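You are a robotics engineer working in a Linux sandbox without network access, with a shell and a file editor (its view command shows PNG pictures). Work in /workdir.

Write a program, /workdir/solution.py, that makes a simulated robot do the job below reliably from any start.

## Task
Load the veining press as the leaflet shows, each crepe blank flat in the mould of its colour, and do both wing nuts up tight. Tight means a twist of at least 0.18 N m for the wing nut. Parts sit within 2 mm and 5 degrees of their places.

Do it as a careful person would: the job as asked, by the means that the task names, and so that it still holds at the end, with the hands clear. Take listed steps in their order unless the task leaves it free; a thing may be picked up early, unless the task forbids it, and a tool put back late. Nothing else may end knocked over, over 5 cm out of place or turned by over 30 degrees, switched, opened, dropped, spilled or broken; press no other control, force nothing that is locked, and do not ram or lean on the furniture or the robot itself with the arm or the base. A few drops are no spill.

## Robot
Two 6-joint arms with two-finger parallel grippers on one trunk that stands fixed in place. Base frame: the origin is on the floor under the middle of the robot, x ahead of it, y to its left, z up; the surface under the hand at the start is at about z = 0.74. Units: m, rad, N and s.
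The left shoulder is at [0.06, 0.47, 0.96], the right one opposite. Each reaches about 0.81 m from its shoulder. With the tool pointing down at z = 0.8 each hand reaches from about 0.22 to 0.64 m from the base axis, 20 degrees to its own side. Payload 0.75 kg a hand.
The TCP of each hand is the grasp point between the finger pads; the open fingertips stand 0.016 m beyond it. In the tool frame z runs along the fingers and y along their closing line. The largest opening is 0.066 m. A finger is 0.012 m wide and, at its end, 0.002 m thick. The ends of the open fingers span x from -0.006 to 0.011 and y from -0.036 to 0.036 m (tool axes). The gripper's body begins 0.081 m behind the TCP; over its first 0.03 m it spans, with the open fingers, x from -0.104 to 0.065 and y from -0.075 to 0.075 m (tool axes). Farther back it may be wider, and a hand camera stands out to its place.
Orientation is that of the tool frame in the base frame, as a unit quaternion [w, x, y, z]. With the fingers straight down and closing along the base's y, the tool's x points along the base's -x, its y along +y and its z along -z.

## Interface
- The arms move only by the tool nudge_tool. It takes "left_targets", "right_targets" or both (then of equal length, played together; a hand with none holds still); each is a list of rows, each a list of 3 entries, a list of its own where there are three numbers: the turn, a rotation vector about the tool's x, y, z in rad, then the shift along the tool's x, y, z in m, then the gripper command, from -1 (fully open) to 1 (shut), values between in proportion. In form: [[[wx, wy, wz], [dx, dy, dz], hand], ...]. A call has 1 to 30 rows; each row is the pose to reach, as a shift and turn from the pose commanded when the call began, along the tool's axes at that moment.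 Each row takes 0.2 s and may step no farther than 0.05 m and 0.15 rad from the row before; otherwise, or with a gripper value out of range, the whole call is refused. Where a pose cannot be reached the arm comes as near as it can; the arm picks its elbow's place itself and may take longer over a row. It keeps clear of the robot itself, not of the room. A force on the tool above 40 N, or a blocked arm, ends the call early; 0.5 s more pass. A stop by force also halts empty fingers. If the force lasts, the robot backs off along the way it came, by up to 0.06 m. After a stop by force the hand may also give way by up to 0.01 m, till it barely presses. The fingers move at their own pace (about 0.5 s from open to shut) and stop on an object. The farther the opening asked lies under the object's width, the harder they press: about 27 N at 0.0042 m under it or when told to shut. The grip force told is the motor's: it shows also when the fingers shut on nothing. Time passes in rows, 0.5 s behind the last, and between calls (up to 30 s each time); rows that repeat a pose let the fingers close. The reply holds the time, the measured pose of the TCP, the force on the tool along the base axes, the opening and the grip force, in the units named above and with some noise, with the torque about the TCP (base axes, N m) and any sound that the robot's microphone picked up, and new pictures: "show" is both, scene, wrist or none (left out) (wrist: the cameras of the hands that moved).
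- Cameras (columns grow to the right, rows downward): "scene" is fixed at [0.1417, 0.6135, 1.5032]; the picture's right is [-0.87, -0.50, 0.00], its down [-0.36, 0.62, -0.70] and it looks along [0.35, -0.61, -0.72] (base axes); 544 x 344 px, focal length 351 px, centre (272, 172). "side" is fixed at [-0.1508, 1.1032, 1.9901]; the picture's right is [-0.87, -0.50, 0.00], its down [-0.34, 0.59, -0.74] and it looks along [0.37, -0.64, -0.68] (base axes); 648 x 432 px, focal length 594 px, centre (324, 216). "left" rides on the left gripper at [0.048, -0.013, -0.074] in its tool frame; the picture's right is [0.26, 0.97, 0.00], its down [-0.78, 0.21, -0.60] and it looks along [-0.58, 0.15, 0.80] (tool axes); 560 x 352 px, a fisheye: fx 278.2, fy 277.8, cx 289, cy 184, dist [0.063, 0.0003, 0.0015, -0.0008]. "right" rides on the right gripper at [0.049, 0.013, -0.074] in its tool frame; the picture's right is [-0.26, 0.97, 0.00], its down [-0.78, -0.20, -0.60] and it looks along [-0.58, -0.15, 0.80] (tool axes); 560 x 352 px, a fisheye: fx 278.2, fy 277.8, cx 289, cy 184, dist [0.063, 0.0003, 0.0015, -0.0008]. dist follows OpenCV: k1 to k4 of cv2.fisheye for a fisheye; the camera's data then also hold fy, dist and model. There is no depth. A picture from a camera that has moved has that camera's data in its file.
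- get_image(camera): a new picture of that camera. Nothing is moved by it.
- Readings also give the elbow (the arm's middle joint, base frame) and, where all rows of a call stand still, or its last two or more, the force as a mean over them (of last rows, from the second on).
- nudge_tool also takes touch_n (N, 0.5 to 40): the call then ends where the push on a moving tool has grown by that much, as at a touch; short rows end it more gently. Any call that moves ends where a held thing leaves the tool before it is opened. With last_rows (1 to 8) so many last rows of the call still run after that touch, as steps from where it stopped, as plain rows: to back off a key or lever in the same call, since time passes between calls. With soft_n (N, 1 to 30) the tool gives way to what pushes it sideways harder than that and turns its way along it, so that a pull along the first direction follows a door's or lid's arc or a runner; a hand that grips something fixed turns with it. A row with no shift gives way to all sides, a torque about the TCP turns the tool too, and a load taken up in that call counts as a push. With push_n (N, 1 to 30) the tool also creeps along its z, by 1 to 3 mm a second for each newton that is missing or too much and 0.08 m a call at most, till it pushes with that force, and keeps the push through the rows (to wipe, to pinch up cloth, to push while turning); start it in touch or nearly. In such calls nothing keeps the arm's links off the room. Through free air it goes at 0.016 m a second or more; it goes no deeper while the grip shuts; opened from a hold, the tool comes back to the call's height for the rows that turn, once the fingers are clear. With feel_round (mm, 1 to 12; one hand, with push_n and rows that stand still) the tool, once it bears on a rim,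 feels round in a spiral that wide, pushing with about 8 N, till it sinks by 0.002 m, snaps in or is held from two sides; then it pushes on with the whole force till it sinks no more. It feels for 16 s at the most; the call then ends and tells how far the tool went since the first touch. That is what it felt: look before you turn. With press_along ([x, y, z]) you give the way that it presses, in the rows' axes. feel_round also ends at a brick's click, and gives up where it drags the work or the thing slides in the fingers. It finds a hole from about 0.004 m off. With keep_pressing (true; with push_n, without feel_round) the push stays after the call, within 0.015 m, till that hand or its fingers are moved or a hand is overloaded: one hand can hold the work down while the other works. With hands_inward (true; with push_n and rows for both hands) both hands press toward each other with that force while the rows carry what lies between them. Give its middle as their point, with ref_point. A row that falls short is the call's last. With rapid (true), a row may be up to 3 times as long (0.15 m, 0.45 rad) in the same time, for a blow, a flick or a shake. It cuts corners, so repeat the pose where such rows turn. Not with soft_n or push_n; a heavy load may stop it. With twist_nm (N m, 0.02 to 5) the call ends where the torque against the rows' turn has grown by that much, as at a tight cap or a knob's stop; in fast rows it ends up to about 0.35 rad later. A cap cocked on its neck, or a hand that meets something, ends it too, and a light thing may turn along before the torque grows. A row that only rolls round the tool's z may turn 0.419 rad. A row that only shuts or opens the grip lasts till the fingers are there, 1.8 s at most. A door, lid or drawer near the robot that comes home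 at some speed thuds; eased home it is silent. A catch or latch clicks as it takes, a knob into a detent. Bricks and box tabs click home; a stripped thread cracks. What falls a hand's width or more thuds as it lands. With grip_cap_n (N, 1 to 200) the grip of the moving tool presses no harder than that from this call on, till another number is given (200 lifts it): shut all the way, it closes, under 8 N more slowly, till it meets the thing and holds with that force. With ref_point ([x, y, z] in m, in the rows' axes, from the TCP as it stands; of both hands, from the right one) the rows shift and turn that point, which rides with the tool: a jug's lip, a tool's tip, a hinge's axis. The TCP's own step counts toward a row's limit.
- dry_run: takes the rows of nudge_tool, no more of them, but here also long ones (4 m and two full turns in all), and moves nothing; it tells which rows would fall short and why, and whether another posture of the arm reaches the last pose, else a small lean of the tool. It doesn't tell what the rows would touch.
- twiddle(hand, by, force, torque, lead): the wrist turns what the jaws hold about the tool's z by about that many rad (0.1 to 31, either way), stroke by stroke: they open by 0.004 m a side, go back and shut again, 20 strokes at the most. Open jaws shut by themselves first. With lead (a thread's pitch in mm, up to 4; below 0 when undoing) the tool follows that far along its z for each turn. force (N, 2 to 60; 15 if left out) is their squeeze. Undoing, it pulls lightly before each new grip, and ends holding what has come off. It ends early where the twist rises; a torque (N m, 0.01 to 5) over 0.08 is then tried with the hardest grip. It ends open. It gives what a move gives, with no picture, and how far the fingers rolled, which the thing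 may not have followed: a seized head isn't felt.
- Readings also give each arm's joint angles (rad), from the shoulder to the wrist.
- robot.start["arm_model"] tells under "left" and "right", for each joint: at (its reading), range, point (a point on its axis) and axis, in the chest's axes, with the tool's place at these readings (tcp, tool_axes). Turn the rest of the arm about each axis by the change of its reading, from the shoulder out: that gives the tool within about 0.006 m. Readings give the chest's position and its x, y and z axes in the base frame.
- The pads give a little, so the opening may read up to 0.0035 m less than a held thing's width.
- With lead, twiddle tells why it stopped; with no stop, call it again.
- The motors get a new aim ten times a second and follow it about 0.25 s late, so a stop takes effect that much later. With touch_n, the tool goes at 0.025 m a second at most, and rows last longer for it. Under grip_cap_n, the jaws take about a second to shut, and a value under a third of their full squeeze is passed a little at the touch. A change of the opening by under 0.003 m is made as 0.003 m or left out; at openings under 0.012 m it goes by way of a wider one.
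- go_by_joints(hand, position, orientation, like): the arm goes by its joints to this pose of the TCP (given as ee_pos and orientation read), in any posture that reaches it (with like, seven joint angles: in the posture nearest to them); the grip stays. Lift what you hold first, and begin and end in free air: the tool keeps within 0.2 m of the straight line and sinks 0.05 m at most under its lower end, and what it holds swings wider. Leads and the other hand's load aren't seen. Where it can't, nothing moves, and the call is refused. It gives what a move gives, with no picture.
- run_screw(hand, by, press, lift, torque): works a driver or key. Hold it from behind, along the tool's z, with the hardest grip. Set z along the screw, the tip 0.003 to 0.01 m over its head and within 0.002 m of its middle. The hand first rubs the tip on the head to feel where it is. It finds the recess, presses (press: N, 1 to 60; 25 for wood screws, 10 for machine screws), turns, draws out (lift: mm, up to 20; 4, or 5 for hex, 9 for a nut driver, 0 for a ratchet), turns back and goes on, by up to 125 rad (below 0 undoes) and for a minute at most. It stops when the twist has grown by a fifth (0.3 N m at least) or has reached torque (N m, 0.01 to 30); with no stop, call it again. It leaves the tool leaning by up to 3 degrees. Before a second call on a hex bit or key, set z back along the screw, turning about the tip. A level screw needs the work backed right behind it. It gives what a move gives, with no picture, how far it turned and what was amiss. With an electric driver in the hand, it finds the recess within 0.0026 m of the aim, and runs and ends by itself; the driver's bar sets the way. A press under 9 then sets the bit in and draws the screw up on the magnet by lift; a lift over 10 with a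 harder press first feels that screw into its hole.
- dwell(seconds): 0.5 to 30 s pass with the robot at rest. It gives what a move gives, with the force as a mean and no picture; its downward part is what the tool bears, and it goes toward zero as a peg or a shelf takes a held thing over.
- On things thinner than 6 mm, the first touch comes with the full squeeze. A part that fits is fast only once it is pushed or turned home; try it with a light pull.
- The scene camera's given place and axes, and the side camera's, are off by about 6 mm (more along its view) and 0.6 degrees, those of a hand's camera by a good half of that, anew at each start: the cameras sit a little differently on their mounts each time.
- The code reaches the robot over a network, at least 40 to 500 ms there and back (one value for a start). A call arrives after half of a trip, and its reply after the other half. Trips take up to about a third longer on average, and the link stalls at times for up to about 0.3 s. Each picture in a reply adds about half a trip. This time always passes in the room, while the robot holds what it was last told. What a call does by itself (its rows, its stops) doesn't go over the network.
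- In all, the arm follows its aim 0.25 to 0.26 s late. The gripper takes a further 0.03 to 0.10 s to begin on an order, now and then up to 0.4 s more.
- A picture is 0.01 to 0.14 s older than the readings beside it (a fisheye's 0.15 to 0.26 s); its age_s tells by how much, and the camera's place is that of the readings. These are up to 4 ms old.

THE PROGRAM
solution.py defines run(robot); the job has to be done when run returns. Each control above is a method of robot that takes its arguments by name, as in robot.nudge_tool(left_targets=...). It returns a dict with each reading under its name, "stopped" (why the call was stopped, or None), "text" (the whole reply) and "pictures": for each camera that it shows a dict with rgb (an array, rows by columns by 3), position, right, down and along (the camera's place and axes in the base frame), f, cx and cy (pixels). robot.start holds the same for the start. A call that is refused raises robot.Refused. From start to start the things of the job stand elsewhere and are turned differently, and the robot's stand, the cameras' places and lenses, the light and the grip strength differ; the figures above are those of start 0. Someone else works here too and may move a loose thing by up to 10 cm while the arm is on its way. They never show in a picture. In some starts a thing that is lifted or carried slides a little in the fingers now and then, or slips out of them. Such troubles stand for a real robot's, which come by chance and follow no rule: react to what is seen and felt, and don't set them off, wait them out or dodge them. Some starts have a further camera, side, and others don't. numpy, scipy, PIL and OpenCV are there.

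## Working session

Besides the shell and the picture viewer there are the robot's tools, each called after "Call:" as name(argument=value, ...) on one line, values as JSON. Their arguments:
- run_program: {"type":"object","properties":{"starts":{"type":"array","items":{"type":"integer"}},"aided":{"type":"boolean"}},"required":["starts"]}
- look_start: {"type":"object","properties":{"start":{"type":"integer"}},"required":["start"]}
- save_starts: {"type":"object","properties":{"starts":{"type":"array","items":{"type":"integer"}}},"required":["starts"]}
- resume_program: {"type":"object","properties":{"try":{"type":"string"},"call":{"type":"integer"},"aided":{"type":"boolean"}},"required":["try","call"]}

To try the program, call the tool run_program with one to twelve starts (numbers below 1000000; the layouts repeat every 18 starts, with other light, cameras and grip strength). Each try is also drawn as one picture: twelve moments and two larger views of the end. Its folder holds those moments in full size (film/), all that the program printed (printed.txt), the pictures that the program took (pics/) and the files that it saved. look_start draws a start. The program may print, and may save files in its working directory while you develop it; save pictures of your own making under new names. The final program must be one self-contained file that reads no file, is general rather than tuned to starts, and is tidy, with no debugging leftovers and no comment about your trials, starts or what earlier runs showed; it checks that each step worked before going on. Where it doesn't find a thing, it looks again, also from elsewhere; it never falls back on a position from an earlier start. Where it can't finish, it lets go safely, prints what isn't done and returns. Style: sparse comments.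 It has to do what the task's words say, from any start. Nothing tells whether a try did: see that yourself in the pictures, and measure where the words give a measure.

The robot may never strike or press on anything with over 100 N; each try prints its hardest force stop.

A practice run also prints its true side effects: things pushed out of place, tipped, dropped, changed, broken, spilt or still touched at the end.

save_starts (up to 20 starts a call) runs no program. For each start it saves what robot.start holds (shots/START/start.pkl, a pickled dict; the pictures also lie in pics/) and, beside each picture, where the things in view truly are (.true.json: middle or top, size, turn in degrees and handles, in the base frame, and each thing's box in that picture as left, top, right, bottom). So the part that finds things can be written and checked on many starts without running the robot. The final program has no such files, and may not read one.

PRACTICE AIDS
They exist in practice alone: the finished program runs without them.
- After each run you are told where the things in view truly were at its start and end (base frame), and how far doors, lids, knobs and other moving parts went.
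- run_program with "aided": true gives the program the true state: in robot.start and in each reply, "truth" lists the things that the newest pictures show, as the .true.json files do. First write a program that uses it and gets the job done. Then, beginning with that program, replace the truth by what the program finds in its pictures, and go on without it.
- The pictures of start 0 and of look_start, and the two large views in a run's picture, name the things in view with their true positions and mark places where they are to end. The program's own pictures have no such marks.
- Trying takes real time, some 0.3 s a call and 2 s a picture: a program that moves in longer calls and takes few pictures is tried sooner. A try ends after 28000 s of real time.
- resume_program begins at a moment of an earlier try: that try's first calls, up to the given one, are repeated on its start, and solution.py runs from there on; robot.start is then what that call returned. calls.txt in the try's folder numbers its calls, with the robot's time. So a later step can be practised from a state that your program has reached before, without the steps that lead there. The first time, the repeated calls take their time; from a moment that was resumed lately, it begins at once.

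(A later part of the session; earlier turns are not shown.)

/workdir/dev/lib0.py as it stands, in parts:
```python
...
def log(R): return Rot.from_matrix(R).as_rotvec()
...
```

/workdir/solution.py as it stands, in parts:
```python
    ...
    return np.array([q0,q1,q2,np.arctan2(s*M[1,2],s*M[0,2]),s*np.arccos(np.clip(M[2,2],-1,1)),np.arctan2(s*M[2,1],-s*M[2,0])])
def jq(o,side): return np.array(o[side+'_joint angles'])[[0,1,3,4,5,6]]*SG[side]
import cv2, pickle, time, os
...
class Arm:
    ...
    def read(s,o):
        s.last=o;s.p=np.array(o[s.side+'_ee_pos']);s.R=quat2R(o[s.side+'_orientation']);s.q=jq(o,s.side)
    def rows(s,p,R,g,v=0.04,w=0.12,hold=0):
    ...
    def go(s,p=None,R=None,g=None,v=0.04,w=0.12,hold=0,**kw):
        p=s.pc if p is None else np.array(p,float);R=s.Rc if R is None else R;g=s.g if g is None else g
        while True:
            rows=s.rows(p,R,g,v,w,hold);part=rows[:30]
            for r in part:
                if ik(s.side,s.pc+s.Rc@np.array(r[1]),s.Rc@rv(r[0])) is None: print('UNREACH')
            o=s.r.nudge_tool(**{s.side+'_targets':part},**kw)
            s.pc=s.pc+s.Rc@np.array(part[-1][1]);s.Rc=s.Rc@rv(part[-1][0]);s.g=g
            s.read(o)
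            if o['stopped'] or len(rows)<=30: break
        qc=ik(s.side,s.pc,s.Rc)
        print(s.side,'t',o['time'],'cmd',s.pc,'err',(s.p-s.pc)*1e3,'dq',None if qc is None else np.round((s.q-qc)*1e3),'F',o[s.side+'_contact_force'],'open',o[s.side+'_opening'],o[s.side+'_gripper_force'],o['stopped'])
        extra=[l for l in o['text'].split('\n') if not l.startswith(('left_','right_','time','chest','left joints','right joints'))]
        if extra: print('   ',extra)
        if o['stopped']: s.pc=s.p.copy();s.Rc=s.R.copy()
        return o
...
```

```bash
cd /workdir; mkdir -p src; cat > src/p1_base.py <<'E'
"""Loads the veining press in the leaflet's order and does both wing nuts up tight."""
import cv2
import numpy as np
from scipy.optimize import minimize
from scipy.spatial.transform import Rotation

TABLE = 0.74
BOARD_TOP = TABLE + 0.018
X, Y, Z = np.eye(3)


class Trouble(Exception):
    """A step did not work."""


# ---------------------------------------------------------------- geometry

def turn(vector):
    vector = np.asarray(vector, float)
    angle = np.sqrt(vector @ vector)
    if angle < 1e-12:
        return np.eye(3)
    x, y, z = vector / angle
    k = np.array([[0, -z, y], [z, 0, -x], [-y, x, 0]])
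    return np.eye(3) + np.sin(angle) * k + (1 - np.cos(angle)) * k @ k


def rotvec(matrix):
    return Rotation.from_matrix(matrix[:3, :3]).as_rotvec()


def frame(position=(0, 0, 0), axes=np.eye(3)):
    pose = np.eye(4)
    pose[:3, :3], pose[:3, 3] = axes, position
    return pose


def flat(x, y, z, yaw):
    return frame((x, y, z), turn(yaw * Z))


def inverse(pose):
    return frame(-pose[:3, 3] @ pose[:3, :3], pose[:3, :3].T)


def apply(pose, points):
    return np.asarray(points, float) @ pose[:3, :3].T + pose[:3, 3]


def shifted(pose, shift):
    return frame(pose[:3, 3] + shift, pose[:3, :3])


def turned(pose, vector, about):
    """The pose after a turn about a point, both given in the base frame."""
    r = turn(vector)
    return frame(about + r @ (pose[:3, 3] - about), r @ pose[:3, :3])


def blend(start, end, part):
    axes = start[:3, :3] @ turn(part * rotvec(inverse(start) @ end))
    return frame(start[:3, 3] + part * (end[:3, 3] - start[:3, 3]), axes)


def apart(a, b):
    """Distance and angle between two poses."""
    return np.linalg.norm(a[:3, 3] - b[:3, 3]), np.linalg.norm(rotvec(inverse(a) @ b))


def yaw_of(pose):
    return np.arctan2(pose[1, 0], pose[0, 0])


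def tilt_of(pose):
    return np.arccos(np.clip(pose[2, 2], -1, 1))


def heading(angle):
    return np.array([np.cos(angle), np.sin(angle), 0])


def unit(vector):
    return vector / np.linalg.norm(vector, axis=-1, keepdims=True)


def wrap(angle, period=2 * np.pi):
    return (angle + period / 2) % period - period / 2


def pointing(yaw, pitch=0.0, slope=0.0):
    """Axes of a tool that points down with its camera looking along yaw.

    Pitch swings the fingertips forward about the closing line, slope swings them to the left.
    """
    return turn(yaw * Z) @ turn(slope * X) @ turn(-pitch * Y) @ np.diag([-1.0, 1, -1])


# ---------------------------------------------------------------- arm model

UPPER_ARM, FOREARM, HAND, KINK = 0.30585, 0.3, 0.19974, 0.19595
FINGERTIP, WIDEST = 0.016, 0.066
LOWEST = np.array([-2.9, -1.7, 0.46, -2.9, 0.12, -2.98])
HIGHEST = np.array([2.9, 1.205, 2.9, 2.9, 2.13, 2.98])
SAG = np.array([0, 2.9, 2.2, 3.0, 3.0, 0]) * 1e-3
FRICTION = np.array([3.6, 1.0, 2.5, 3.0, 2.8, 4.6]) * 1e-3
FRICTION_PER_LOAD = np.array([0, 1.5, 1.2, 1.5, 1.5, 0]) * 1e-3


def chain(shoulder, q):
    """Points on the joints' axes, the axes, and the pose of the TCP."""
    waist = turn(q[0] * Z)
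    elbow = shoulder + UPPER_ARM * (waist @ turn((q[1] + KINK) * Y))[:, 2]
    forearm = waist @ turn((q[1] + q[2]) * Y)
    wrist = elbow + FOREARM * forearm[:, 2]
    rolled = forearm @ turn(q[3] * Z)
    tool = rolled @ turn(q[4] * Y) @ turn(q[5] * Z)
    points = np.array([shoulder, shoulder, elbow, wrist, wrist, wrist])
    axes = np.array([Z, waist[:, 1], waist[:, 1], forearm[:, 2], rolled[:, 1], tool[:, 2]])
    return points, axes, frame(wrist + HAND * tool[:, 2], tool)


def forward(shoulder, q):
    return chain(shoulder, q)[2]


def jacobian(shoulder, q, point):
    points, axes, _ = chain(shoulder, q)
    return np.vstack([np.cross(axes, point - points).T, axes.T])


def solve_joints(shoulder, pose):
    wrist = pose[:3, 3] - HAND * pose[:3, 2] - shoulder
    cosine = (wrist @ wrist - UPPER_ARM ** 2 - FOREARM ** 2) / (2 * UPPER_ARM * FOREARM)
    bend = np.arccos(np.clip(cosine, -1, 1))
    waist = np.arctan2(wrist[1], wrist[0])
    lift = (np.arctan2(np.hypot(wrist[0], wrist[1]), wrist[2]) - KINK
            - np.arctan2(FOREARM * np.sin(bend), UPPER_ARM + FOREARM * np.cos(bend)))
    m = (turn(waist * Z) @ turn((lift + bend + KINK) * Y)).T @ pose[:3, :3]
    return np.array([waist, lift, bend + KINK, np.arctan2(m[1, 2], m[0, 2]),
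                     np.arccos(np.clip(m[2, 2], -1, 1)), np.arctan2(m[2, 1], -m[2, 0])])


def gravity_load(shoulder, q):
    points, axes, tool = chain(shoulder, q)
    hand = points[3] + 0.09 * tool[:3, 2] - 0.015 * tool[:3, 0]
    load = np.zeros(6)
    for centre, mass, joints in ((points[1:3].mean(0), 0.8, 2), (points[2:4].mean(0), 0.7, 3), (hand, 0.9, 6)):
        load[:joints] += (axes * np.cross(centre - points, -9.81 * mass * Z)).sum(1)[:joints]
    return load


E
cat > src/p2_arm.py <<'E'
class Arm:
    """One arm, steered joint by joint so that sag, friction and joint offsets can be made up for."""

    def __init__(self, robot, side):
        self.robot, self.side = robot, side
        self.sign = 1 if side == "left" else -1
        self.shoulder = np.array([0.06, 0.47 * self.sign, 0.96])
        self.joint_signs = np.array([-1, 1, 1, -1, 1, -1]) if side == "left" else np.ones(6)
        self.offsets = np.zeros(6)
        self.mount = np.eye(4)
        self.lens = np.zeros(3)
        self.table_colour = None
        self.sense = np.ones(6)
        self.trim = np.zeros((2, 6))
        self.width = WIDEST
        self.read(robot.start)
        self.goal, self.aim = self.q.copy(), self.q.copy()

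    def read(self, reply):
        self.reply = reply
        w, x, y, z = reply[self.side + "_orientation"]
        told = frame(reply[self.side + "_ee_pos"], Rotation.from_quat([x, y, z, w]).as_matrix())
        q = np.delete(reply[self.side + "_joint angles"], 2) * self.joint_signs
        pose = forward(self.shoulder, q)
        weights = np.repeat([1 / 0.00006, 1 / 0.0006], 3)
        miss = np.r_[told[:3, 3] - pose[:3, 3], rotvec(told @ inverse(pose))] * weights
        j = jacobian(self.shoulder, q, pose[:3, 3]) * weights[:, None]
        self.q = q + np.linalg.solve(j.T @ j + np.eye(6) / 0.0004 ** 2, j.T @ miss)
        self.opening = reply[self.side + "_opening"]

    @property
    def pose(self):
        return forward(self.shoulder, self.q + self.offsets)

    @property
    def target(self):
        return forward(self.shoulder, self.goal + self.offsets)

    def joints(self, pose):
        return solve_joints(self.shoulder, pose) - self.offsets

    def reaches(self, pose, margin=0.0):
        q = solve_joints(self.shoulder, pose)
        return all(np.all((LOWEST + margin < v) & (v < HIGHEST - margin)) for v in (q, q - self.offsets))

    def lag(self, q, sense):
        """How far the joints come to rest from their aim after moving the given way."""
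        load = gravity_load(self.shoulder, q)
        drag = FRICTION + FRICTION_PER_LOAD * abs(load)
        return SAG * load - sense * drag + np.where(sense > 0, self.trim[0], self.trim[1])

    def send(self, aims, **options):
        """Plays joint aims as rows. Returns False if the robot ended a call early."""
        steps = []
        for aim in aims:
            last = steps[-1] if steps else self.aim
            distance, angle = apart(forward(self.shoulder, last), forward(self.shoulder, aim))
            count = int(max(distance / 0.044, angle / 0.135)) + 1
            steps += [last + (aim - last) * (k + 1) / count for k in range(count)]
        for first in range(0, len(steps), 30):
            part = steps[first:first + 30]
            origin = inverse(forward(self.shoulder, self.aim))
            moves = [origin @ forward(self.shoulder, aim) for aim in part]
            if not self.call([(rotvec(m), m[:3, 3]) for m in moves], part[-1], **options):
                return False
        return True

    def call(self, moves, aim, **options):
        grip = float(np.clip(1 - 2 * self.width / WIDEST, -1, 1))
        rows = [[[float(v) for v in spin], [float(v) for v in shift], grip] for spin, shift in moves]
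        self.read(self.robot.nudge_tool(**{self.side + "_targets": rows}, **options))
        self.aim = aim
        if self.reply["stopped"] or "out of reach" in self.reply["text"]:
            self.goal, self.aim = self.q.copy(), self.q - self.lag(self.q, 0 * self.sense)
            return False
        return True

    def follow(self, path, rest=0, **options):
        """Runs through joint readings, with each aim set ahead by the lag to be expected."""
        aims = []
        for q in path:
            self.sense = np.where(abs(q - self.goal) > 1e-4, np.sign(q - self.goal), self.sense)
            self.goal = q
            aims.append(q - self.lag(q, self.sense))
        return self.send(aims + aims[-1:] * rest, **options)

    def learn(self):
        """After a move through free air, takes what is left of the miss for sag."""
        self.trim = np.clip(0.5 * (self.trim + self.trim.mean(0)) + self.q - self.goal, -0.03, 0.03)

    def line(self, pose, step=0.03, rest=0, **options):
        start = self.target
        distance, angle = apart(start, pose)
        count = int(max(distance / step, angle / min(0.11, 8 * step))) + 1
        return self.follow([self.joints(blend(start, pose, (k + 1) / count)) for k in range(count)], rest, **options)

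    def sweep(self, q, **options):
        start = self.goal
        poses = [forward(self.shoulder, start + (q - start) * k / 8) for k in range(9)]
        distance, angle = np.sum([apart(a, b) for a, b in zip(poses, poses[1:])], 0)
        count = int(max(distance / 0.034, angle / 0.11)) + 1
        done = self.follow([start + (q - start) * (k + 1) / count for k in range(count)], **options)
        if done:
            self.learn()
        return done

    def settle(self, pose, within=0.0003, tries=8):
        """Corrects joint by joint till the tool is at the pose. Only for free air."""
        self.goal = self.joints(pose)
        levers = np.linalg.norm(jacobian(self.shoulder, self.goal, pose[:3, 3]) * np.repeat([1, 0.07], 3)[:, None], axis=0)
        for _ in range(tries):
            distance, angle = apart(self.pose, pose)
            if distance < within and angle < 12 * within:
                return True
            miss = self.goal - self.q
            moving = abs(miss) * levers > 0.3 * within
            self.sense = np.where(moving, np.sign(miss), self.sense)
            if not self.send([np.where(moving, self.goal - self.lag(self.goal, self.sense), self.aim)]):
                return False
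            for row, way in enumerate((1, -1)):
                self.trim[row] += np.where(moving & (self.sense == way), 0.8 * (self.q - self.goal), 0)
        return apart(self.pose, pose)[0] < 2 * within

    def grip(self, width, force=200):
        self.width = width
        return self.send([self.aim] * 2, grip_cap_n=force)

    def resync(self):
        """Makes the robot's commanded pose known again. Only for free air."""
        aim = self.q - self.lag(self.q, 0 * self.sense)
        pose = forward(self.shoulder, aim)
        x, y, z, w = Rotation.from_matrix(pose[:3, :3]).as_quat()
        like = np.insert(aim * self.joint_signs, 2, 0)
        self.read(self.robot.go_by_joints(hand=self.side, position=pose[:3, 3].tolist(),
                                          orientation=[float(v) for v in (w, x, y, z)], like=like.tolist()))
        self.goal, self.aim = self.q.copy(), aim


E
cat > dev/dbg.py <<'E'
import pickle as _pk, time as _tm
np.set_printoptions(precision=2,suppress=True,linewidth=200)
_F=open('dbg.txt','w');STORE=[]
def D(*a): print(*a,file=_F,flush=True)
def err(a,b): return np.r_[(a[:3,3]-b[:3,3])*1e3,np.degrees(rotvec(a@inverse(b)))]
def extra(o): return [l for l in o['text'].split('\n') if not l.startswith(('left_','right_','time','chest','left joints','right joints'))]
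def dump(x=None): _pk.dump(STORE if x is None else x,open('log.pkl','wb'))
E
cat > dev/e5.py <<'E'
def run(robot):
    A=Arm(robot,'left');rng=np.random.default_rng(0)
    A.resync()
    o=A.send
    def send(aims,**k):
        r=o(aims,**k);D('      ',err(A.pose,A.target),(A.q-A.goal)*1e3,A.sense.astype(int));return r
    A.send=send
    for k in range(8):
        P=frame([0.34,0.02,0.86]+rng.uniform(-.04,.04,3)*[1,1,0.3],pointing(rng.uniform(-2.5,0.5)))
        D('sweep');A.sweep(A.joints(P));D(A.settle(P,0.0002))
        P=shifted(P,rng.uniform(-1,1,3)*0.001);D('small');D(A.settle(P,0.0002))
        P=shifted(P,[0,0,-0.05]);D('line');A.line(P,0.004)
    D('trim',A.trim*1e3)
    D('touch');P=shifted(A.target,[0,0,-0.08]);r=A.line(P,0.003,touch_n=3);D(r,A.reply['stopped'],extra(A.reply),A.pose[:3,3]*1e3,A.reply['left_contact_force'])
    A.send([A.aim]);D(A.pose[:3,3]*1e3,A.reply['left_contact_force'])
    A.line(shifted(A.target,[0,0,0.05]));A.line(shifted(A.target,[0,0,-0.01]));A.resync();A.line(shifted(A.target,[0,0,0.05]));A.line(shifted(A.target,[0,0,-0.01]))
E
cat src/p1_base.py src/p2_arm.py dev/dbg.py dev/e5.py > solution.py
```

```text
(no output)
```

Call:
run_program(starts=[0])

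```text
start 0: the program ran to its end; ended at 186 s after 147 calls; force stops 0; side effects: none; picture: runs/007_start0/film.png
truly, at the start (base frame, m): veining press base middle [0.572, 0.012, 0.788], turned 27.0 degrees; leaf mould middle [0.555, 0.334, 0.773], turned -81.0 degrees; wired leaf blank middle [0.673, -0.246, 0.767], turned -100.0 degrees; petal mould middle [0.405, 0.311, 0.773], turned -81.0 degrees; wired petal blank middle [0.609, -0.234, 0.767], turned -100.0 degrees; cover mould middle [0.63, 0.346, 0.773], turned -81.0 degrees; pressure plate middle [0.48, 0.322, 0.773], turned -81.0 degrees; thick washer middle [0.487, -0.152, 0.767], turned -100.0 degrees; thick washer middle [0.466, -0.27, 0.767], turned -100.0 degrees; wing nut middle [0.637, -0.146, 0.766], turned -91.0 degrees; wing nut middle [0.545, -0.324, 0.766], turned 115.0 degrees; blank board middle [0.575, -0.228, 0.755], turned -100.0 degrees; blue linen napkin middle [0.527, -0.51, 0.76], its own corners [[0.514, -0.512, 0.741], [0.455, -0.566, 0.741], [0.544, -0.542, 0.787], [0.643, -0.487, 0.741]], 16% lying open
truly, at the end (base frame, m): veining press base middle [0.572, 0.012, 0.788], turned 27.0 degrees; leaf mould middle [0.555, 0.334, 0.773], turned -81.0 degrees; wired leaf blank middle [0.673, -0.246, 0.767], turned -100.0 degrees; petal mould middle [0.405, 0.311, 0.773], turned -81.0 degrees; wired petal blank middle [0.609, -0.234, 0.767], turned -100.0 degrees; cover mould middle [0.63, 0.346, 0.773], turned -81.0 degrees; pressure plate middle [0.48, 0.322, 0.773], turned -81.0 degrees; thick washer middle [0.487, -0.152, 0.767], turned -100.0 degrees; thick washer middle [0.466, -0.27, 0.767], turned -100.0 degrees; wing nut middle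 [0.637, -0.146, 0.766], turned -91.0 degrees; wing nut middle [0.545, -0.324, 0.766], turned 115.0 degrees; blank board middle [0.575, -0.228, 0.755], turned -100.0 degrees; blue linen napkin middle [0.527, -0.51, 0.76], its own corners [[0.514, -0.512, 0.741], [0.455, -0.566, 0.741], [0.544, -0.542, 0.787], [0.643, -0.487, 0.741]], 16% lying open; mould board middle [0.517, 0.328, 0.753], turned -81.0 degrees
```

```bash
cd /workdir; f=$(ls -d runs/*| tail -1)/dbg.txt; wc -l $f; sed -n 18,62p $f; tail -14 $f
```

```text
190 runs/007_start0/dbg.txt
       [ 1.31 -1.13  0.79 -0.41  0.24  0.1 ] [ 3.6   2.41 -7.51 -7.89  1.24  4.57] [ 1  1  1 -1 -1  1]
sweep
       [ 0.62  0.49 -0.6  -0.22  0.34 -0.2 ] [ 4.09  0.5   1.15 -7.28 -1.48  9.32] [ 1 -1  1 -1  1 -1]
       [ 0.33 -0.16  1.45  0.15 -0.28  0.26] [-1.68 -0.55 -3.93  5.64  4.01 -7.63] [-1 -1 -1  1  1 -1]
       [ 0.27 -1.35  1.58 -0.29 -0.08  0.27] [-0.37 -0.46 -4.57 -1.7   0.04 -4.62] [ 1  1  1 -1 -1  1]
       [ 0.36 -0.89  0.28 -0.2   0.01 -0.08] [ 0.41  1.22 -3.21 -2.17 -0.89  2.35] [ 1  1  1  1 -1  1]
       [-0.38  1.2  -1.43  0.35  0.01 -0.09] [-0.56  0.81  3.44  3.33  1.    0.26] [-1 -1  1  1  1 -1]
       [ 0.45 -0.9   0.97 -0.12 -0.25 -0.11] [-1.14 -0.35 -2.68  2.52 -1.17  0.14] [ 1 -1 -1 -1 -1 -1]
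       [-0.22  0.24 -0.29  0.04 -0.1  -0.01] [-0.78 -1.36  3.49  1.9  -2.5  -1.01] [ 1  1  1 -1  1 -1]
       [-0.71  0.77 -1.22  0.39  0.16 -0.01] [-0.83  2.93 -1.19  1.46  5.47 -0.99] [ 1  1 -1 -1  1  1]
       [-0.14 -0.72  0.58 -0.2  -0.15 -0.01] [-1.04 -2.02  1.72  0.24 -4.05 -0.97] [ 1 -1  1 -1 -1  1]
False
small
       [ 0.44 -0.96  1.1  -0.17 -0.01  0.03] [ 0.21  1.07 -5.74 -1.44  2.13  0.1 ] [ 1 -1  1 -1 -1  1]
       [-0.23  0.04 -0.62  0.    0.12 -0.  ] [ 0.34  0.96  0.36 -1.8  -0.13  0.86] [-1 -1  1  1 -1  1]
       [-0.16 -0.2   0.36  0.12 -0.11 -0.12] [-1.48  0.54 -2.21  2.86  2.4  -0.13] [-1 -1 -1  1 -1 -1]
       [ 0.36 -1.29  0.71 -0.23 -0.28 -0.07] [-1.45 -0.38 -1.72  1.88 -3.83 -0.66] [ 1 -1  1 -1 -1 -1]
       [ 1.81  0.12 -0.36 -0.33  0.24  0.51] [ 5.43  2.14 -2.7  -6.93 -1.83 -1.72] [ 1  1  1 -1  1 -1]
       [ 0.19  0.27 -0.73  0.06  0.19  0.07] [ 1.35  2.46 -2.02 -2.17  2.26  0.58] [-1 -1  1  1  1  1]
       [-0.32  0.69 -1.72  0.1   0.19  0.02] [ 0.85  1.44  3.26 -1.75 -1.39  1.01] [-1 -1  1  1 -1  1]
       [ 0.36 -0.62  1.61  0.1  -0.11 -0.06] [-1.02  1.61 -8.51  2.58  7.29 -0.58] [-1 -1 -1  1  1 -1]
False
line
       [-0.03  0.38  2.75  0.2  -0.01  0.04] [-0.41 -3.04 -3.99  2.18  9.94 -1.82] [-1  1  1  1 -1 -1]
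sweep
       [-0.19  0.08 -0.95  0.15 -0.03  0.23] [-0.87  1.92 -0.43  1.87  0.47 -5.1 ] [-1  1 -1  1  1  1]
       [-0.74  0.24  0.09  0.19  0.03 -0.19] [-1.38 -0.02 -0.26  1.38  3.29  1.81] [ 1 -1  1 -1 -1  1]
       [-0.06 -0.82  1.78 -0.25 -0.27 -0.2 ] [-1.44 -4.32  2.19  1.65 -4.03  1.77] [ 1 -1  1 -1 -1 -1]
       [-0.27 -1.22  1.91 -0.52  0.05 -0.  ] [ 0.39 -4.36  1.84 -5.58 -4.74  1.29] [ 1  1 -1 -1  1 -1]
       [ 0.6  -0.31  0.87 -0.23 -0.15  0.01] [ 0.6  -2.56  1.92  0.05 -4.12  0.41] [-1  1 -1  1  1 -1]
       [-0.72  0.91 -1.87  0.41  0.16 -0.  ] [-0.76  3.36 -0.03  1.49  4.27 -0.9 ] [-1  1 -1  1  1 -1]
       [ 0.05  0.45  0.62  0.17 -0.01 -0.06] [-0.11  0.21 -2.49  1.73  4.69  0.67] [ 1 -1 -1 -1 -1  1]
       [ 1.28  0.23  2.88 -0.28 -0.29  0.04] [ 1.58 -6.79  3.15  1.61 -3.2   0.64] [ 1 -1  1 -1 -1  1]
       [-0.12  0.41 -0.57  0.27  0.08 -0.06] [-0.27  3.26 -4.24  1.35  5.75  0.64] [-1  1 -1 -1  1  1]
False
small
       [ 0.01  0.04 -0.75  0.23  0.04 -0.15] [-0.49  4.39 -5.78  1.54  5.2   1.9 ] [-1 -1  1 -1 -1 -1]
       [-1.18 -1.07 -0.07 -0.51  0.18 -0.03] [ -0.16  -4.46   8.71  -7.52 -10.05   1.62] [ 1 -1  1 -1 -1 -1]
       [-0.45 -0.12  0.34 -0.22  0.01 -0.06] [-0.02 -4.34  7.07 -2.19 -5.98  1.4 ] [ 1  1 -1  1  1 -1]
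       [-0.26 -0.08  0.25 -0.19 -0.06 -0.08] [-0.17 -4.09  6.9  -0.87 -6.23  1.29] [ 1  1 -1  1  1 -1]
       [-0.72  1.1   0.07  0.33  0.21 -0.07] [-0.01  0.22 -0.62 -0.1   7.24  1.3 ] [ 1  1 -1  1  1 -1]
       [ 0.27  1.46  0.16  0.41 -0.07  0.01] [ 0.07 -0.29  0.02  4.87  5.61 -0.84] [ 1 -1  1  1 -1 -1]
       [ 0.6   1.25 -0.63  0.38 -0.13  0.06] [ 0.14  1.27 -0.27  5.56  3.47 -1.68] [ 1  1  1 -1 -1 -1]
       [-0.59  0.17 -0.17 -0.02  0.22  0.08] [ 0.46 -0.46  1.44 -3.41  0.72 -0.34] [-1 -1  1 -1 -1  1]
False
False
line
       [ 1.02  2.69 -0.52  0.37  0.25  0.01] [4.47 0.78 0.44 0.32 6.64 4.1 ] [ 1  1  1 -1 -1  1]
trim [[-0.93 -5.09  2.83  1.35 -3.36 -0.98]
 [-0.78 -5.98  2.17 -1.77 -5.76 -1.18]]
touch
       [0. 0. 0. 0. 0. 0.] [0. 0. 0. 0. 0. 0.] [ 1  1 -1 -1 -1  1]
False stopped in row 18 (left hand): the force on the tool changed by as much as was asked; the commanded pose now lies on the row's line, as far along as the tool got ["stopped in row 18 (left hand): the force on the tool changed by as much as was asked; the commanded pose now lies on the row's line, as far along as the tool got"] [367.8   44.43 754.71] [1.9, -0.9, 1.0]
       [0. 0. 0. 0. 0. 0.] [0. 0. 0. 0. 0. 0.] [ 1  1 -1 -1 -1  1]
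[367.8   44.43 754.71] [1.8, -1.6, 0.6]
       [-0.96  0.11 -1.71  0.03  0.12 -0.01] [-0.87  1.69  3.05 -1.44 -3.05 -0.06] [ 1 -1 -1 -1  1  1]
       [-1.16  0.75 -0.94  0.24  0.29  0.02] [-0.31  1.59  0.41 -1.86  4.45  0.17] [ 1  1  1 -1 -1  1]
       [ 0.06  0.27 -3.62  0.31  0.33  0.08] [ 0.94  9.86 -5.46 -1.5   3.34  0.1 ] [ 1 -1 -1 -1  1 -1]
       [-0.52  1.09 -1.99  0.1   0.31  0.26] [ 1.73  1.82  3.77 -3.62 -1.04 -1.47] [ 1  1  1 -1 -1 -1]
```

```bash
cd /workdir; cat > dev/e6.py <<'E'
def run(robot):
    A=Arm(robot,'left');A.resync()
    P=frame([0.34,0.02,0.86],pointing(-1.0));A.sweep(A.joints(P));A.resync()
    def rec(tag): STORE.append((tag,A.aim.copy(),A.q.copy(),A.reply['left_ee_pos']))
    for k in range(4): A.send([A.aim]);rec('hold')
    a0=A.aim.copy()
    for j in (0,1,2,4):
        A.send([a0-0.03]);A.send([a0]*2)
        for k in range(16):
            a=a0.copy();a[j]+=0.0006*k;A.send([a]);rec('j%d'%j)
    A.send([a0-0.03]);A.send([a0]*2)
    for k in range(16):
        A.send([a0+0.0006*k]*4);rec('all4')
    A.send([a0-0.03]);A.send([a0]*2)
    for k in range(10):
        A.send([a0-0.03]);A.send([a0]*2);rec('rep')
    dump()
E
cat src/p1_base.py src/p2_arm.py dev/dbg.py dev/e6.py > solution.py; cat > tmp/last.sh <<'E'
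ls -d /workdir/runs/*| tail -${1:-1}
E
```

```text
(no output)
```

Call:
run_program(starts=[0])

```text
start 0: the program ran to its end; ended at 134 s after 119 calls; force stops 0; side effects: none; picture: runs/008_start0/film.png
truly, at the start (base frame, m): veining press base middle [0.572, 0.012, 0.788], turned 27.0 degrees; leaf mould middle [0.555, 0.334, 0.773], turned -81.0 degrees; wired leaf blank middle [0.673, -0.246, 0.767], turned -100.0 degrees; petal mould middle [0.405, 0.311, 0.773], turned -81.0 degrees; wired petal blank middle [0.609, -0.234, 0.767], turned -100.0 degrees; cover mould middle [0.63, 0.346, 0.773], turned -81.0 degrees; pressure plate middle [0.48, 0.322, 0.773], turned -81.0 degrees; thick washer middle [0.487, -0.152, 0.767], turned -100.0 degrees; thick washer middle [0.466, -0.27, 0.767], turned -100.0 degrees; wing nut middle [0.637, -0.146, 0.766], turned -91.0 degrees; wing nut middle [0.545, -0.324, 0.766], turned 115.0 degrees; blank board middle [0.575, -0.228, 0.755], turned -100.0 degrees; blue linen napkin middle [0.527, -0.51, 0.76], its own corners [[0.514, -0.512, 0.741], [0.455, -0.566, 0.741], [0.544, -0.542, 0.787], [0.643, -0.487, 0.741]], 16% lying open
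truly, at the end (base frame, m): veining press base middle [0.572, 0.012, 0.788], turned 27.0 degrees; leaf mould middle [0.555, 0.334, 0.773], turned -81.0 degrees; wired leaf blank middle [0.673, -0.246, 0.767], turned -100.0 degrees; petal mould middle [0.405, 0.311, 0.773], turned -81.0 degrees; wired petal blank middle [0.609, -0.234, 0.767], turned -100.0 degrees; cover mould middle [0.63, 0.346, 0.773], turned -81.0 degrees; pressure plate middle [0.48, 0.322, 0.773], turned -81.0 degrees; thick washer middle [0.487, -0.152, 0.767], turned -100.0 degrees; thick washer middle [0.466, -0.27, 0.767], turned -100.0 degrees; wing nut middle [0.637, -0.146, 0.766], turned -91.0 degrees; wing nut middle [0.545, -0.324, 0.766], turned 115.0 degrees; blank board middle [0.575, -0.228, 0.755], turned -100.0 degrees; blue linen napkin middle [0.527, -0.51, 0.76], its own corners [[0.514, -0.512, 0.741], [0.455, -0.566, 0.741], [0.544, -0.542, 0.787], [0.643, -0.487, 0.741]], 16% lying open; mould board middle [0.517, 0.328, 0.753], turned -81.0 degrees
```

```bash
cd /workdir; python3 - $(sh tmp/last.sh) <<'E'
import sys,pickle,numpy as np
np.set_printoptions(precision=1,suppress=True,linewidth=200)
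S=pickle.load(open(sys.argv[1]+'/log.pkl','rb'));a0=S[0][1]
for tag in('hold','j0','j1','j2','j4','all4','rep'):
    Q=np.array([s[2]-a0 for s in S if s[0]==tag])*1e3;print(tag);print((Q-(Q[0] if tag!='rep' else 0)).T)
E
```

```text
hold
[[ 0.   0.  -0.   0. ]
 [ 0.   0.3  0.2  0. ]
 [ 0.  -1.2 -1.4 -1.7]
 [ 0.   0.  -0.   0. ]
 [ 0.   0.6  0.6  0.6]
 [ 0.   0.  -0.   0. ]]
j0
[[ 0.   0.1  0.2  0.3  0.3  0.4  0.4  0.5  0.8  1.   1.   1.6  1.7  1.9  2.4  2.8]
 [ 0.   0.1  1.1  1.6  1.6  1.8  1.9  2.   2.   2.5  2.9  4.   4.2  3.6  3.5  3.6]
 [ 0.   0.2  0.6 -0.4 -0.4 -0.5 -0.7 -0.8 -0.6 -1.3 -1.8 -2.9 -3.  -2.1 -1.4 -1.3]
 [ 0.   0.  -0.1 -0.1 -0.1 -0.  -0.1 -0.  -0.4 -0.3 -0.3 -0.1 -0.1 -0.3 -0.3 -0.2]
 [ 0.   0.   1.9  2.5  2.5  2.3  2.2  2.1  2.2  3.1  3.4  3.6  3.5 -0.4 -1.6 -1.6]
 [ 0.   0.   0.9  0.9  0.9  1.   0.9  1.   1.1  1.2  1.2  1.3  1.4  0.6  0.8  0.9]]
j1
[[  0.    0.3   0.3   0.5   0.5   0.6   0.6   0.6   0.7   0.8   0.8   1.    0.9   1.1   1.2   1.3]
 [  0.   -0.1   0.3   0.1   0.3   0.6   0.2   0.5   1.    1.1   1.    1.2   0.8   4.7   5.4   5.5]
 [  0.    5.3   5.4   6.7  11.8  12.7  21.9  22.1  21.8  22.   23.9  24.2  25.7  23.6  22.   21.7]
 [  0.    0.    0.   -0.1  -0.4  -0.4  -0.2  -0.5  -0.4  -0.4  -0.1  -0.   -0.1  -0.3  -0.2  -0.2]
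 [  0.   -1.5  -1.7  -5.3  -7.   -8.3 -12.4 -12.1 -11.8 -11.7 -15.7 -15.6 -17.7  -1.7   0.1  -0.1]
 [  0.    0.1   0.1   0.2   1.6   1.6   1.6   1.6   1.6   1.7   1.7   1.7   1.7   1.8   1.8   1.8]]
j2
[[ 0.   0.2  0.1  0.3  0.6  0.6  0.5  0.3  0.3  0.7  0.7  0.9  0.9  0.8  1.   0.5]
 [ 0.   0.2  0.1  0.3  0.8  0.8  0.9  3.4  3.6  3.8  3.8  4.1  4.1  4.3  4.3  4.2]
 [ 0.   0.4  1.1  1.2  1.5  2.2  2.5  0.8  0.4  0.4  0.4  0.7  1.2  1.4  1.7  5.9]
 [ 0.   0.1  0.  -0.2 -0.1 -0.1 -0.1 -0.2 -0.4 -0.7 -0.7 -0.1 -0.1 -0.1 -0.3 -0.2]
 [ 0.   0.1 -0.2  0.1 -0.1 -1.3 -1.2 13.6 11.9 11.7 11.7  7.   6.6  6.6  4.6  2. ]
 [ 0.   0.   0.   0.1  0.2  0.2  0.2  0.1  0.1  0.3  0.3  0.3  0.3  0.3  0.3  0.2]]
j4
[[ 0.   0.1  0.1  0.2  0.2  0.3  0.4  0.3  0.4  0.6  0.7  0.8  0.8  0.9  1.   1. ]
 [ 0.  -0.1  0.1  0.2  0.9  0.5  0.7  0.7  0.7  4.7  5.1  5.2  5.4  5.6  5.5  5.4]
 [ 0.   1.1  1.9  2.3  1.4  2.7  3.   3.3  3.8  0.9 -0.1 -0.4 -0.4 -0.5 -0.3  0.3]
 [ 0.   0.   0.2 -0.  -0.3 -0.3 -0.2  0.   0.  -0.2 -0.2 -0.4 -0.4 -0.3 -0.3 -0.3]
 [ 0.  -0.8  0.1  2.1  2.6  2.1  1.8  2.5  2.7 19.5 20.1 17.7 17.7 17.5 17.6 16.4]
 [ 0.   0.   0.   0.1  0.1  0.1  1.5  1.5  1.5  6.4  6.5  6.5  6.5  6.5  6.6  6.6]]
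all4
[[ 0.  -0.1  0.3  1.3  1.6  1.6  1.8  3.9  4.   4.2  5.   5.6  6.3  7.1  7.5  7.8]
 [ 0.   0.6  1.   1.4  1.8  3.4  3.7  3.7  4.   6.4  7.2  6.9  7.4  7.6 13.7 14.5]
 [ 0.   0.4  0.7  1.5  8.7  9.3  8.9  9.4 10.  10.2  9.4 10.2 10.4 10.6  9.5  9.5]
 [ 0.  -0.  -0.5 -0.5 -1.   6.7  6.8  6.2  6.3  6.4  6.2  6.   6.   6.3  6.5  6.1]
 [ 0.   0.2  0.5 -0.1 -3.5  5.7  5.3  1.   0.5  8.8  9.2  5.5  5.7  5.6 13.9 13.9]
 [ 0.  -0.   1.5  4.1  5.6  7.   7.   8.2  8.3  8.3  8.6 10.2 10.4 10.6 12.1 12.2]]
rep
[[-0.9 -4.2 -4.5 -1.8 -1.7 -1.1 -4.6  1.4  0.8 -0.3]
 [ 2.5  6.4 14.   8.7 10.7  5.5 11.2  4.2  8.8 13.9]
 [12.8 -2.3 -9.9 -2.1 -9.9  3.7 -3.1 10.5  0.6 -5.9]
 [-2.4 -1.6 -1.8 -0.4 -1.8 -5.  -1.6 -3.4 -3.1 -2.1]
 [-6.7 -1.3 -0.6 -1.2  2.6 -2.4 -2.7 -8.1 -5.8 -1.1]
 [ 0.6 -4.8 -9.1 -5.6 -2.  -1.5 -9.1  1.9  0.3 -2.1]]
```

```bash
cd /workdir && ls -la . src dev tmp runs | head -120 && cat src/p1_base.py
```

```text
.:
total 52
drwxr-xr-x  9 agent agent  4096 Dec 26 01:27 .
drwxr-xr-x 22 root  root   4096 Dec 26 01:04 ..
drwxr-xr-x  2 agent agent  4096 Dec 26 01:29 dev
drwxr-xr-x  2 agent agent  4096 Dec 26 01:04 pics
drwxr-xr-x 11 agent agent  4096 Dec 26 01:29 runs
drwxr-xr-x 20 agent agent  4096 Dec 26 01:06 shots
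-rw-r--r--  1 agent agent 12569 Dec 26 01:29 solution.py
drwxr-xr-x  2 agent agent  4096 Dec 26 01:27 src
drwxr-xr-x  3 agent agent  4096 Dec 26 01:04 start0
drwxr-xr-x  2 agent agent  4096 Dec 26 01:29 tmp

dev:
total 56
drwxr-xr-x 2 agent agent 4096 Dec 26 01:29 .
drwxr-xr-x 9 agent agent 4096 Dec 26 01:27 ..
-rw-r--r-- 1 agent agent  465 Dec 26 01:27 dbg.py
-rw-r--r-- 1 agent agent 1111 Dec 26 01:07 e1.py
-rw-r--r-- 1 agent agent 1457 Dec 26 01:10 e2.py
-rw-r--r-- 1 agent agent  656 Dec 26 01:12 e3.py
-rw-r--r-- 1 agent agent 1168 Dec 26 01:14 e4.py
-rw-r--r-- 1 agent agent  983 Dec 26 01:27 e5.py
-rw-r--r-- 1 agent agent  670 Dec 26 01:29 e6.py
-rw-r--r-- 1 agent agent 1295 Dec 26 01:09 kin.py
-rw-r--r-- 1 agent agent 4325 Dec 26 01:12 lib0.py
-rw-r--r-- 1 agent agent 4179 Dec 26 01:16 vis0.py

runs:
total 44
drwxr-xr-x 11 agent agent 4096 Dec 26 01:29 .
drwxr-xr-x  9 agent agent 4096 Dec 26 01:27 ..
drwxr-xr-x  3 agent agent 4096 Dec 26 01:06 002_start1
drwxr-xr-x  4 agent agent 4096 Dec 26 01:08 003_start0
drwxr-xr-x  4 agent agent 4096 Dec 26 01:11 004_start0
drwxr-xr-x  4 agent agent 4096 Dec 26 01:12 005_start0
drwxr-xr-x  4 agent agent 4096 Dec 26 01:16 006_start0
drwxr-xr-x  4 agent agent 4096 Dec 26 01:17 006_start5
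drwxr-xr-x  4 agent agent 4096 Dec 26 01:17 006_start8
drwxr-xr-x  4 agent agent 4096 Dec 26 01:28 007_start0
drwxr-xr-x  4 agent agent 4096 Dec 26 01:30 008_start0

src:
total 24
drwxr-xr-x 2 agent agent 4096 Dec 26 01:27 .
drwxr-xr-x 9 agent agent 4096 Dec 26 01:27 ..
-rw-r--r-- 1 agent agent 4793 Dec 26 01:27 p1_base.py
-rw-r--r-- 1 agent agent 6641 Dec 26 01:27 p2_arm.py

tmp:
total 5076
drwxr-xr-x 2 agent agent    4096 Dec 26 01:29 .
drwxr-xr-x 9 agent agent    4096 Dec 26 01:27 ..
-rw-r--r-- 1 agent agent    2487 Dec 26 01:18 cal1.py
-rw-r--r-- 1 agent agent    2390 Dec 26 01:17 cal2.py
-rw-r--r-- 1 agent agent    2613 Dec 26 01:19 cal3.py
-rw-r--r-- 1 agent agent    2037 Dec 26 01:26 col.py
-rw-r--r-- 1 agent agent     656 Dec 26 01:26 gam.py
-rw-r--r-- 1 agent agent    1154 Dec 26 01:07 geo.py
-rw-r--r-- 1 agent agent    1331 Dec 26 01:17 geo2.py
-rw-r--r-- 1 agent agent     859 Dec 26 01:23 lag.py
-rw-r--r-- 1 agent agent      37 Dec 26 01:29 last.sh
-rw-r--r-- 1 agent agent 2049942 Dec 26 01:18 m1.png
-rw-r--r-- 1 agent agent 3095717 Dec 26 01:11 m2.png
-rw-r--r-- 1 agent agent     765 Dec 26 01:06 mont.py
"""Loads the veining press in the leaflet's order and does both wing nuts up tight."""
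import cv2
import numpy as np
from scipy.optimize import minimize
from scipy.spatial.transform import Rotation

TABLE = 0.74
BOARD_TOP = TABLE + 0.018
X, Y, Z = np.eye(3)


class Trouble(Exception):
    """A step did not work."""


# ---------------------------------------------------------------- geometry

def turn(vector):
    vector = np.asarray(vector, float)
    angle = np.sqrt(vector @ vector)
    if angle < 1e-12:
        return np.eye(3)
    x, y, z = vector / angle
    k = np.array([[0, -z, y], [z, 0, -x], [-y, x, 0]])
    return np.eye(3) + np.sin(angle) * k + (1 - np.cos(angle)) * k @ k


def rotvec(matrix):
    return Rotation.from_matrix(matrix[:3, :3]).as_rotvec()


def frame(position=(0, 0, 0), axes=np.eye(3)):
    pose = np.eye(4)
    pose[:3, :3], pose[:3, 3] = axes, position
    return pose


def flat(x, y, z, yaw):
    return frame((x, y, z), turn(yaw * Z))


def inverse(pose):
    return frame(-pose[:3, 3] @ pose[:3, :3], pose[:3, :3].T)


def apply(pose, points):
    return np.asarray(points, float) @ pose[:3, :3].T + pose[:3, 3]


def shifted(pose, shift):
    return frame(pose[:3, 3] + shift, pose[:3, :3])


def turned(pose, vector, about):
    """The pose after a turn about a point, both given in the base frame."""
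    r = turn(vector)
    return frame(about + r @ (pose[:3, 3] - about), r @ pose[:3, :3])


def blend(start, end, part):
    axes = start[:3, :3] @ turn(part * rotvec(inverse(start) @ end))
    return frame(start[:3, 3] + part * (end[:3, 3] - start[:3, 3]), axes)


def apart(a, b):
    """Distance and angle between two poses."""
    return np.linalg.norm(a[:3, 3] - b[:3, 3]), np.linalg.norm(rotvec(inverse(a) @ b))


def yaw_of(pose):
    return np.arctan2(pose[1, 0], pose[0, 0])


def tilt_of(pose):
    return np.arccos(np.clip(pose[2, 2], -1, 1))


def heading(angle):
    return np.array([np.cos(angle), np.sin(angle), 0])


def unit(vector):
    return vector / np.linalg.norm(vector, axis=-1, keepdims=True)


def wrap(angle, period=2 * np.pi):
    return (angle + period / 2) % period - period / 2


def pointing(yaw, pitch=0.0, slope=0.0):
    """Axes of a tool that points down with its camera looking along yaw.

    Pitch swings the fingertips forward about the closing line, slope swings them to the left.
    """
    return turn(yaw * Z) @ turn(slope * X) @ turn(-pitch * Y) @ np.diag([-1.0, 1, -1])


# ---------------------------------------------------------------- arm model

UPPER_ARM, FOREARM, HAND, KINK = 0.30585, 0.3, 0.19974, 0.19595
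FINGERTIP, WIDEST = 0.016, 0.066
LOWEST = np.array([-2.9, -1.7, 0.46, -2.9, 0.12, -2.98])
HIGHEST = np.array([2.9, 1.205, 2.9, 2.9, 2.13, 2.98])
SAG = np.array([0, 2.9, 2.2, 3.0, 3.0, 0]) * 1e-3
FRICTION = np.array([3.6, 1.0, 2.5, 3.0, 2.8, 4.6]) * 1e-3
FRICTION_PER_LOAD = np.array([0, 1.5, 1.2, 1.5, 1.5, 0]) * 1e-3


def chain(shoulder, q):
    """Points on the joints' axes, the axes, and the pose of the TCP."""
    waist = turn(q[0] * Z)
    elbow = shoulder + UPPER_ARM * (waist @ turn((q[1] + KINK) * Y))[:, 2]
    forearm = waist @ turn((q[1] + q[2]) * Y)
    wrist = elbow + FOREARM * forearm[:, 2]
    rolled = forearm @ turn(q[3] * Z)
    tool = rolled @ turn(q[4] * Y) @ turn(q[5] * Z)
    points = np.array([shoulder, shoulder, elbow, wrist, wrist, wrist])
    axes = np.array([Z, waist[:, 1], waist[:, 1], forearm[:, 2], rolled[:, 1], tool[:, 2]])
    return points, axes, frame(wrist + HAND * tool[:, 2], tool)


def forward(shoulder, q):
    return chain(shoulder, q)[2]


def jacobian(shoulder, q, point):
    points, axes, _ = chain(shoulder, q)
    return np.vstack([np.cross(axes, point - points).T, axes.T])


def solve_joints(shoulder, pose):
    wrist = pose[:3, 3] - HAND * pose[:3, 2] - shoulder
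    cosine = (wrist @ wrist - UPPER_ARM ** 2 - FOREARM ** 2) / (2 * UPPER_ARM * FOREARM)
    bend = np.arccos(np.clip(cosine, -1, 1))
    waist = np.arctan2(wrist[1], wrist[0])
    lift = (np.arctan2(np.hypot(wrist[0], wrist[1]), wrist[2]) - KINK
            - np.arctan2(FOREARM * np.sin(bend), UPPER_ARM + FOREARM * np.cos(bend)))
    m = (turn(waist * Z) @ turn((lift + bend + KINK) * Y)).T @ pose[:3, :3]
    return np.array([waist, lift, bend + KINK, np.arctan2(m[1, 2], m[0, 2]),
                     np.arccos(np.clip(m[2, 2], -1, 1)), np.arctan2(m[2, 1], -m[2, 0])])


def gravity_load(shoulder, q):
    points, axes, tool = chain(shoulder, q)
    hand = points[3] + 0.09 * tool[:3, 2] - 0.015 * tool[:3, 0]
    load = np.zeros(6)
    for centre, mass, joints in ((points[1:3].mean(0), 0.8, 2), (points[2:4].mean(0), 0.7, 3), (hand, 0.9, 6)):
        load[:joints] += (axes * np.cross(centre - points, -9.81 * mass * Z)).sum(1)[:joints]
    return load
```

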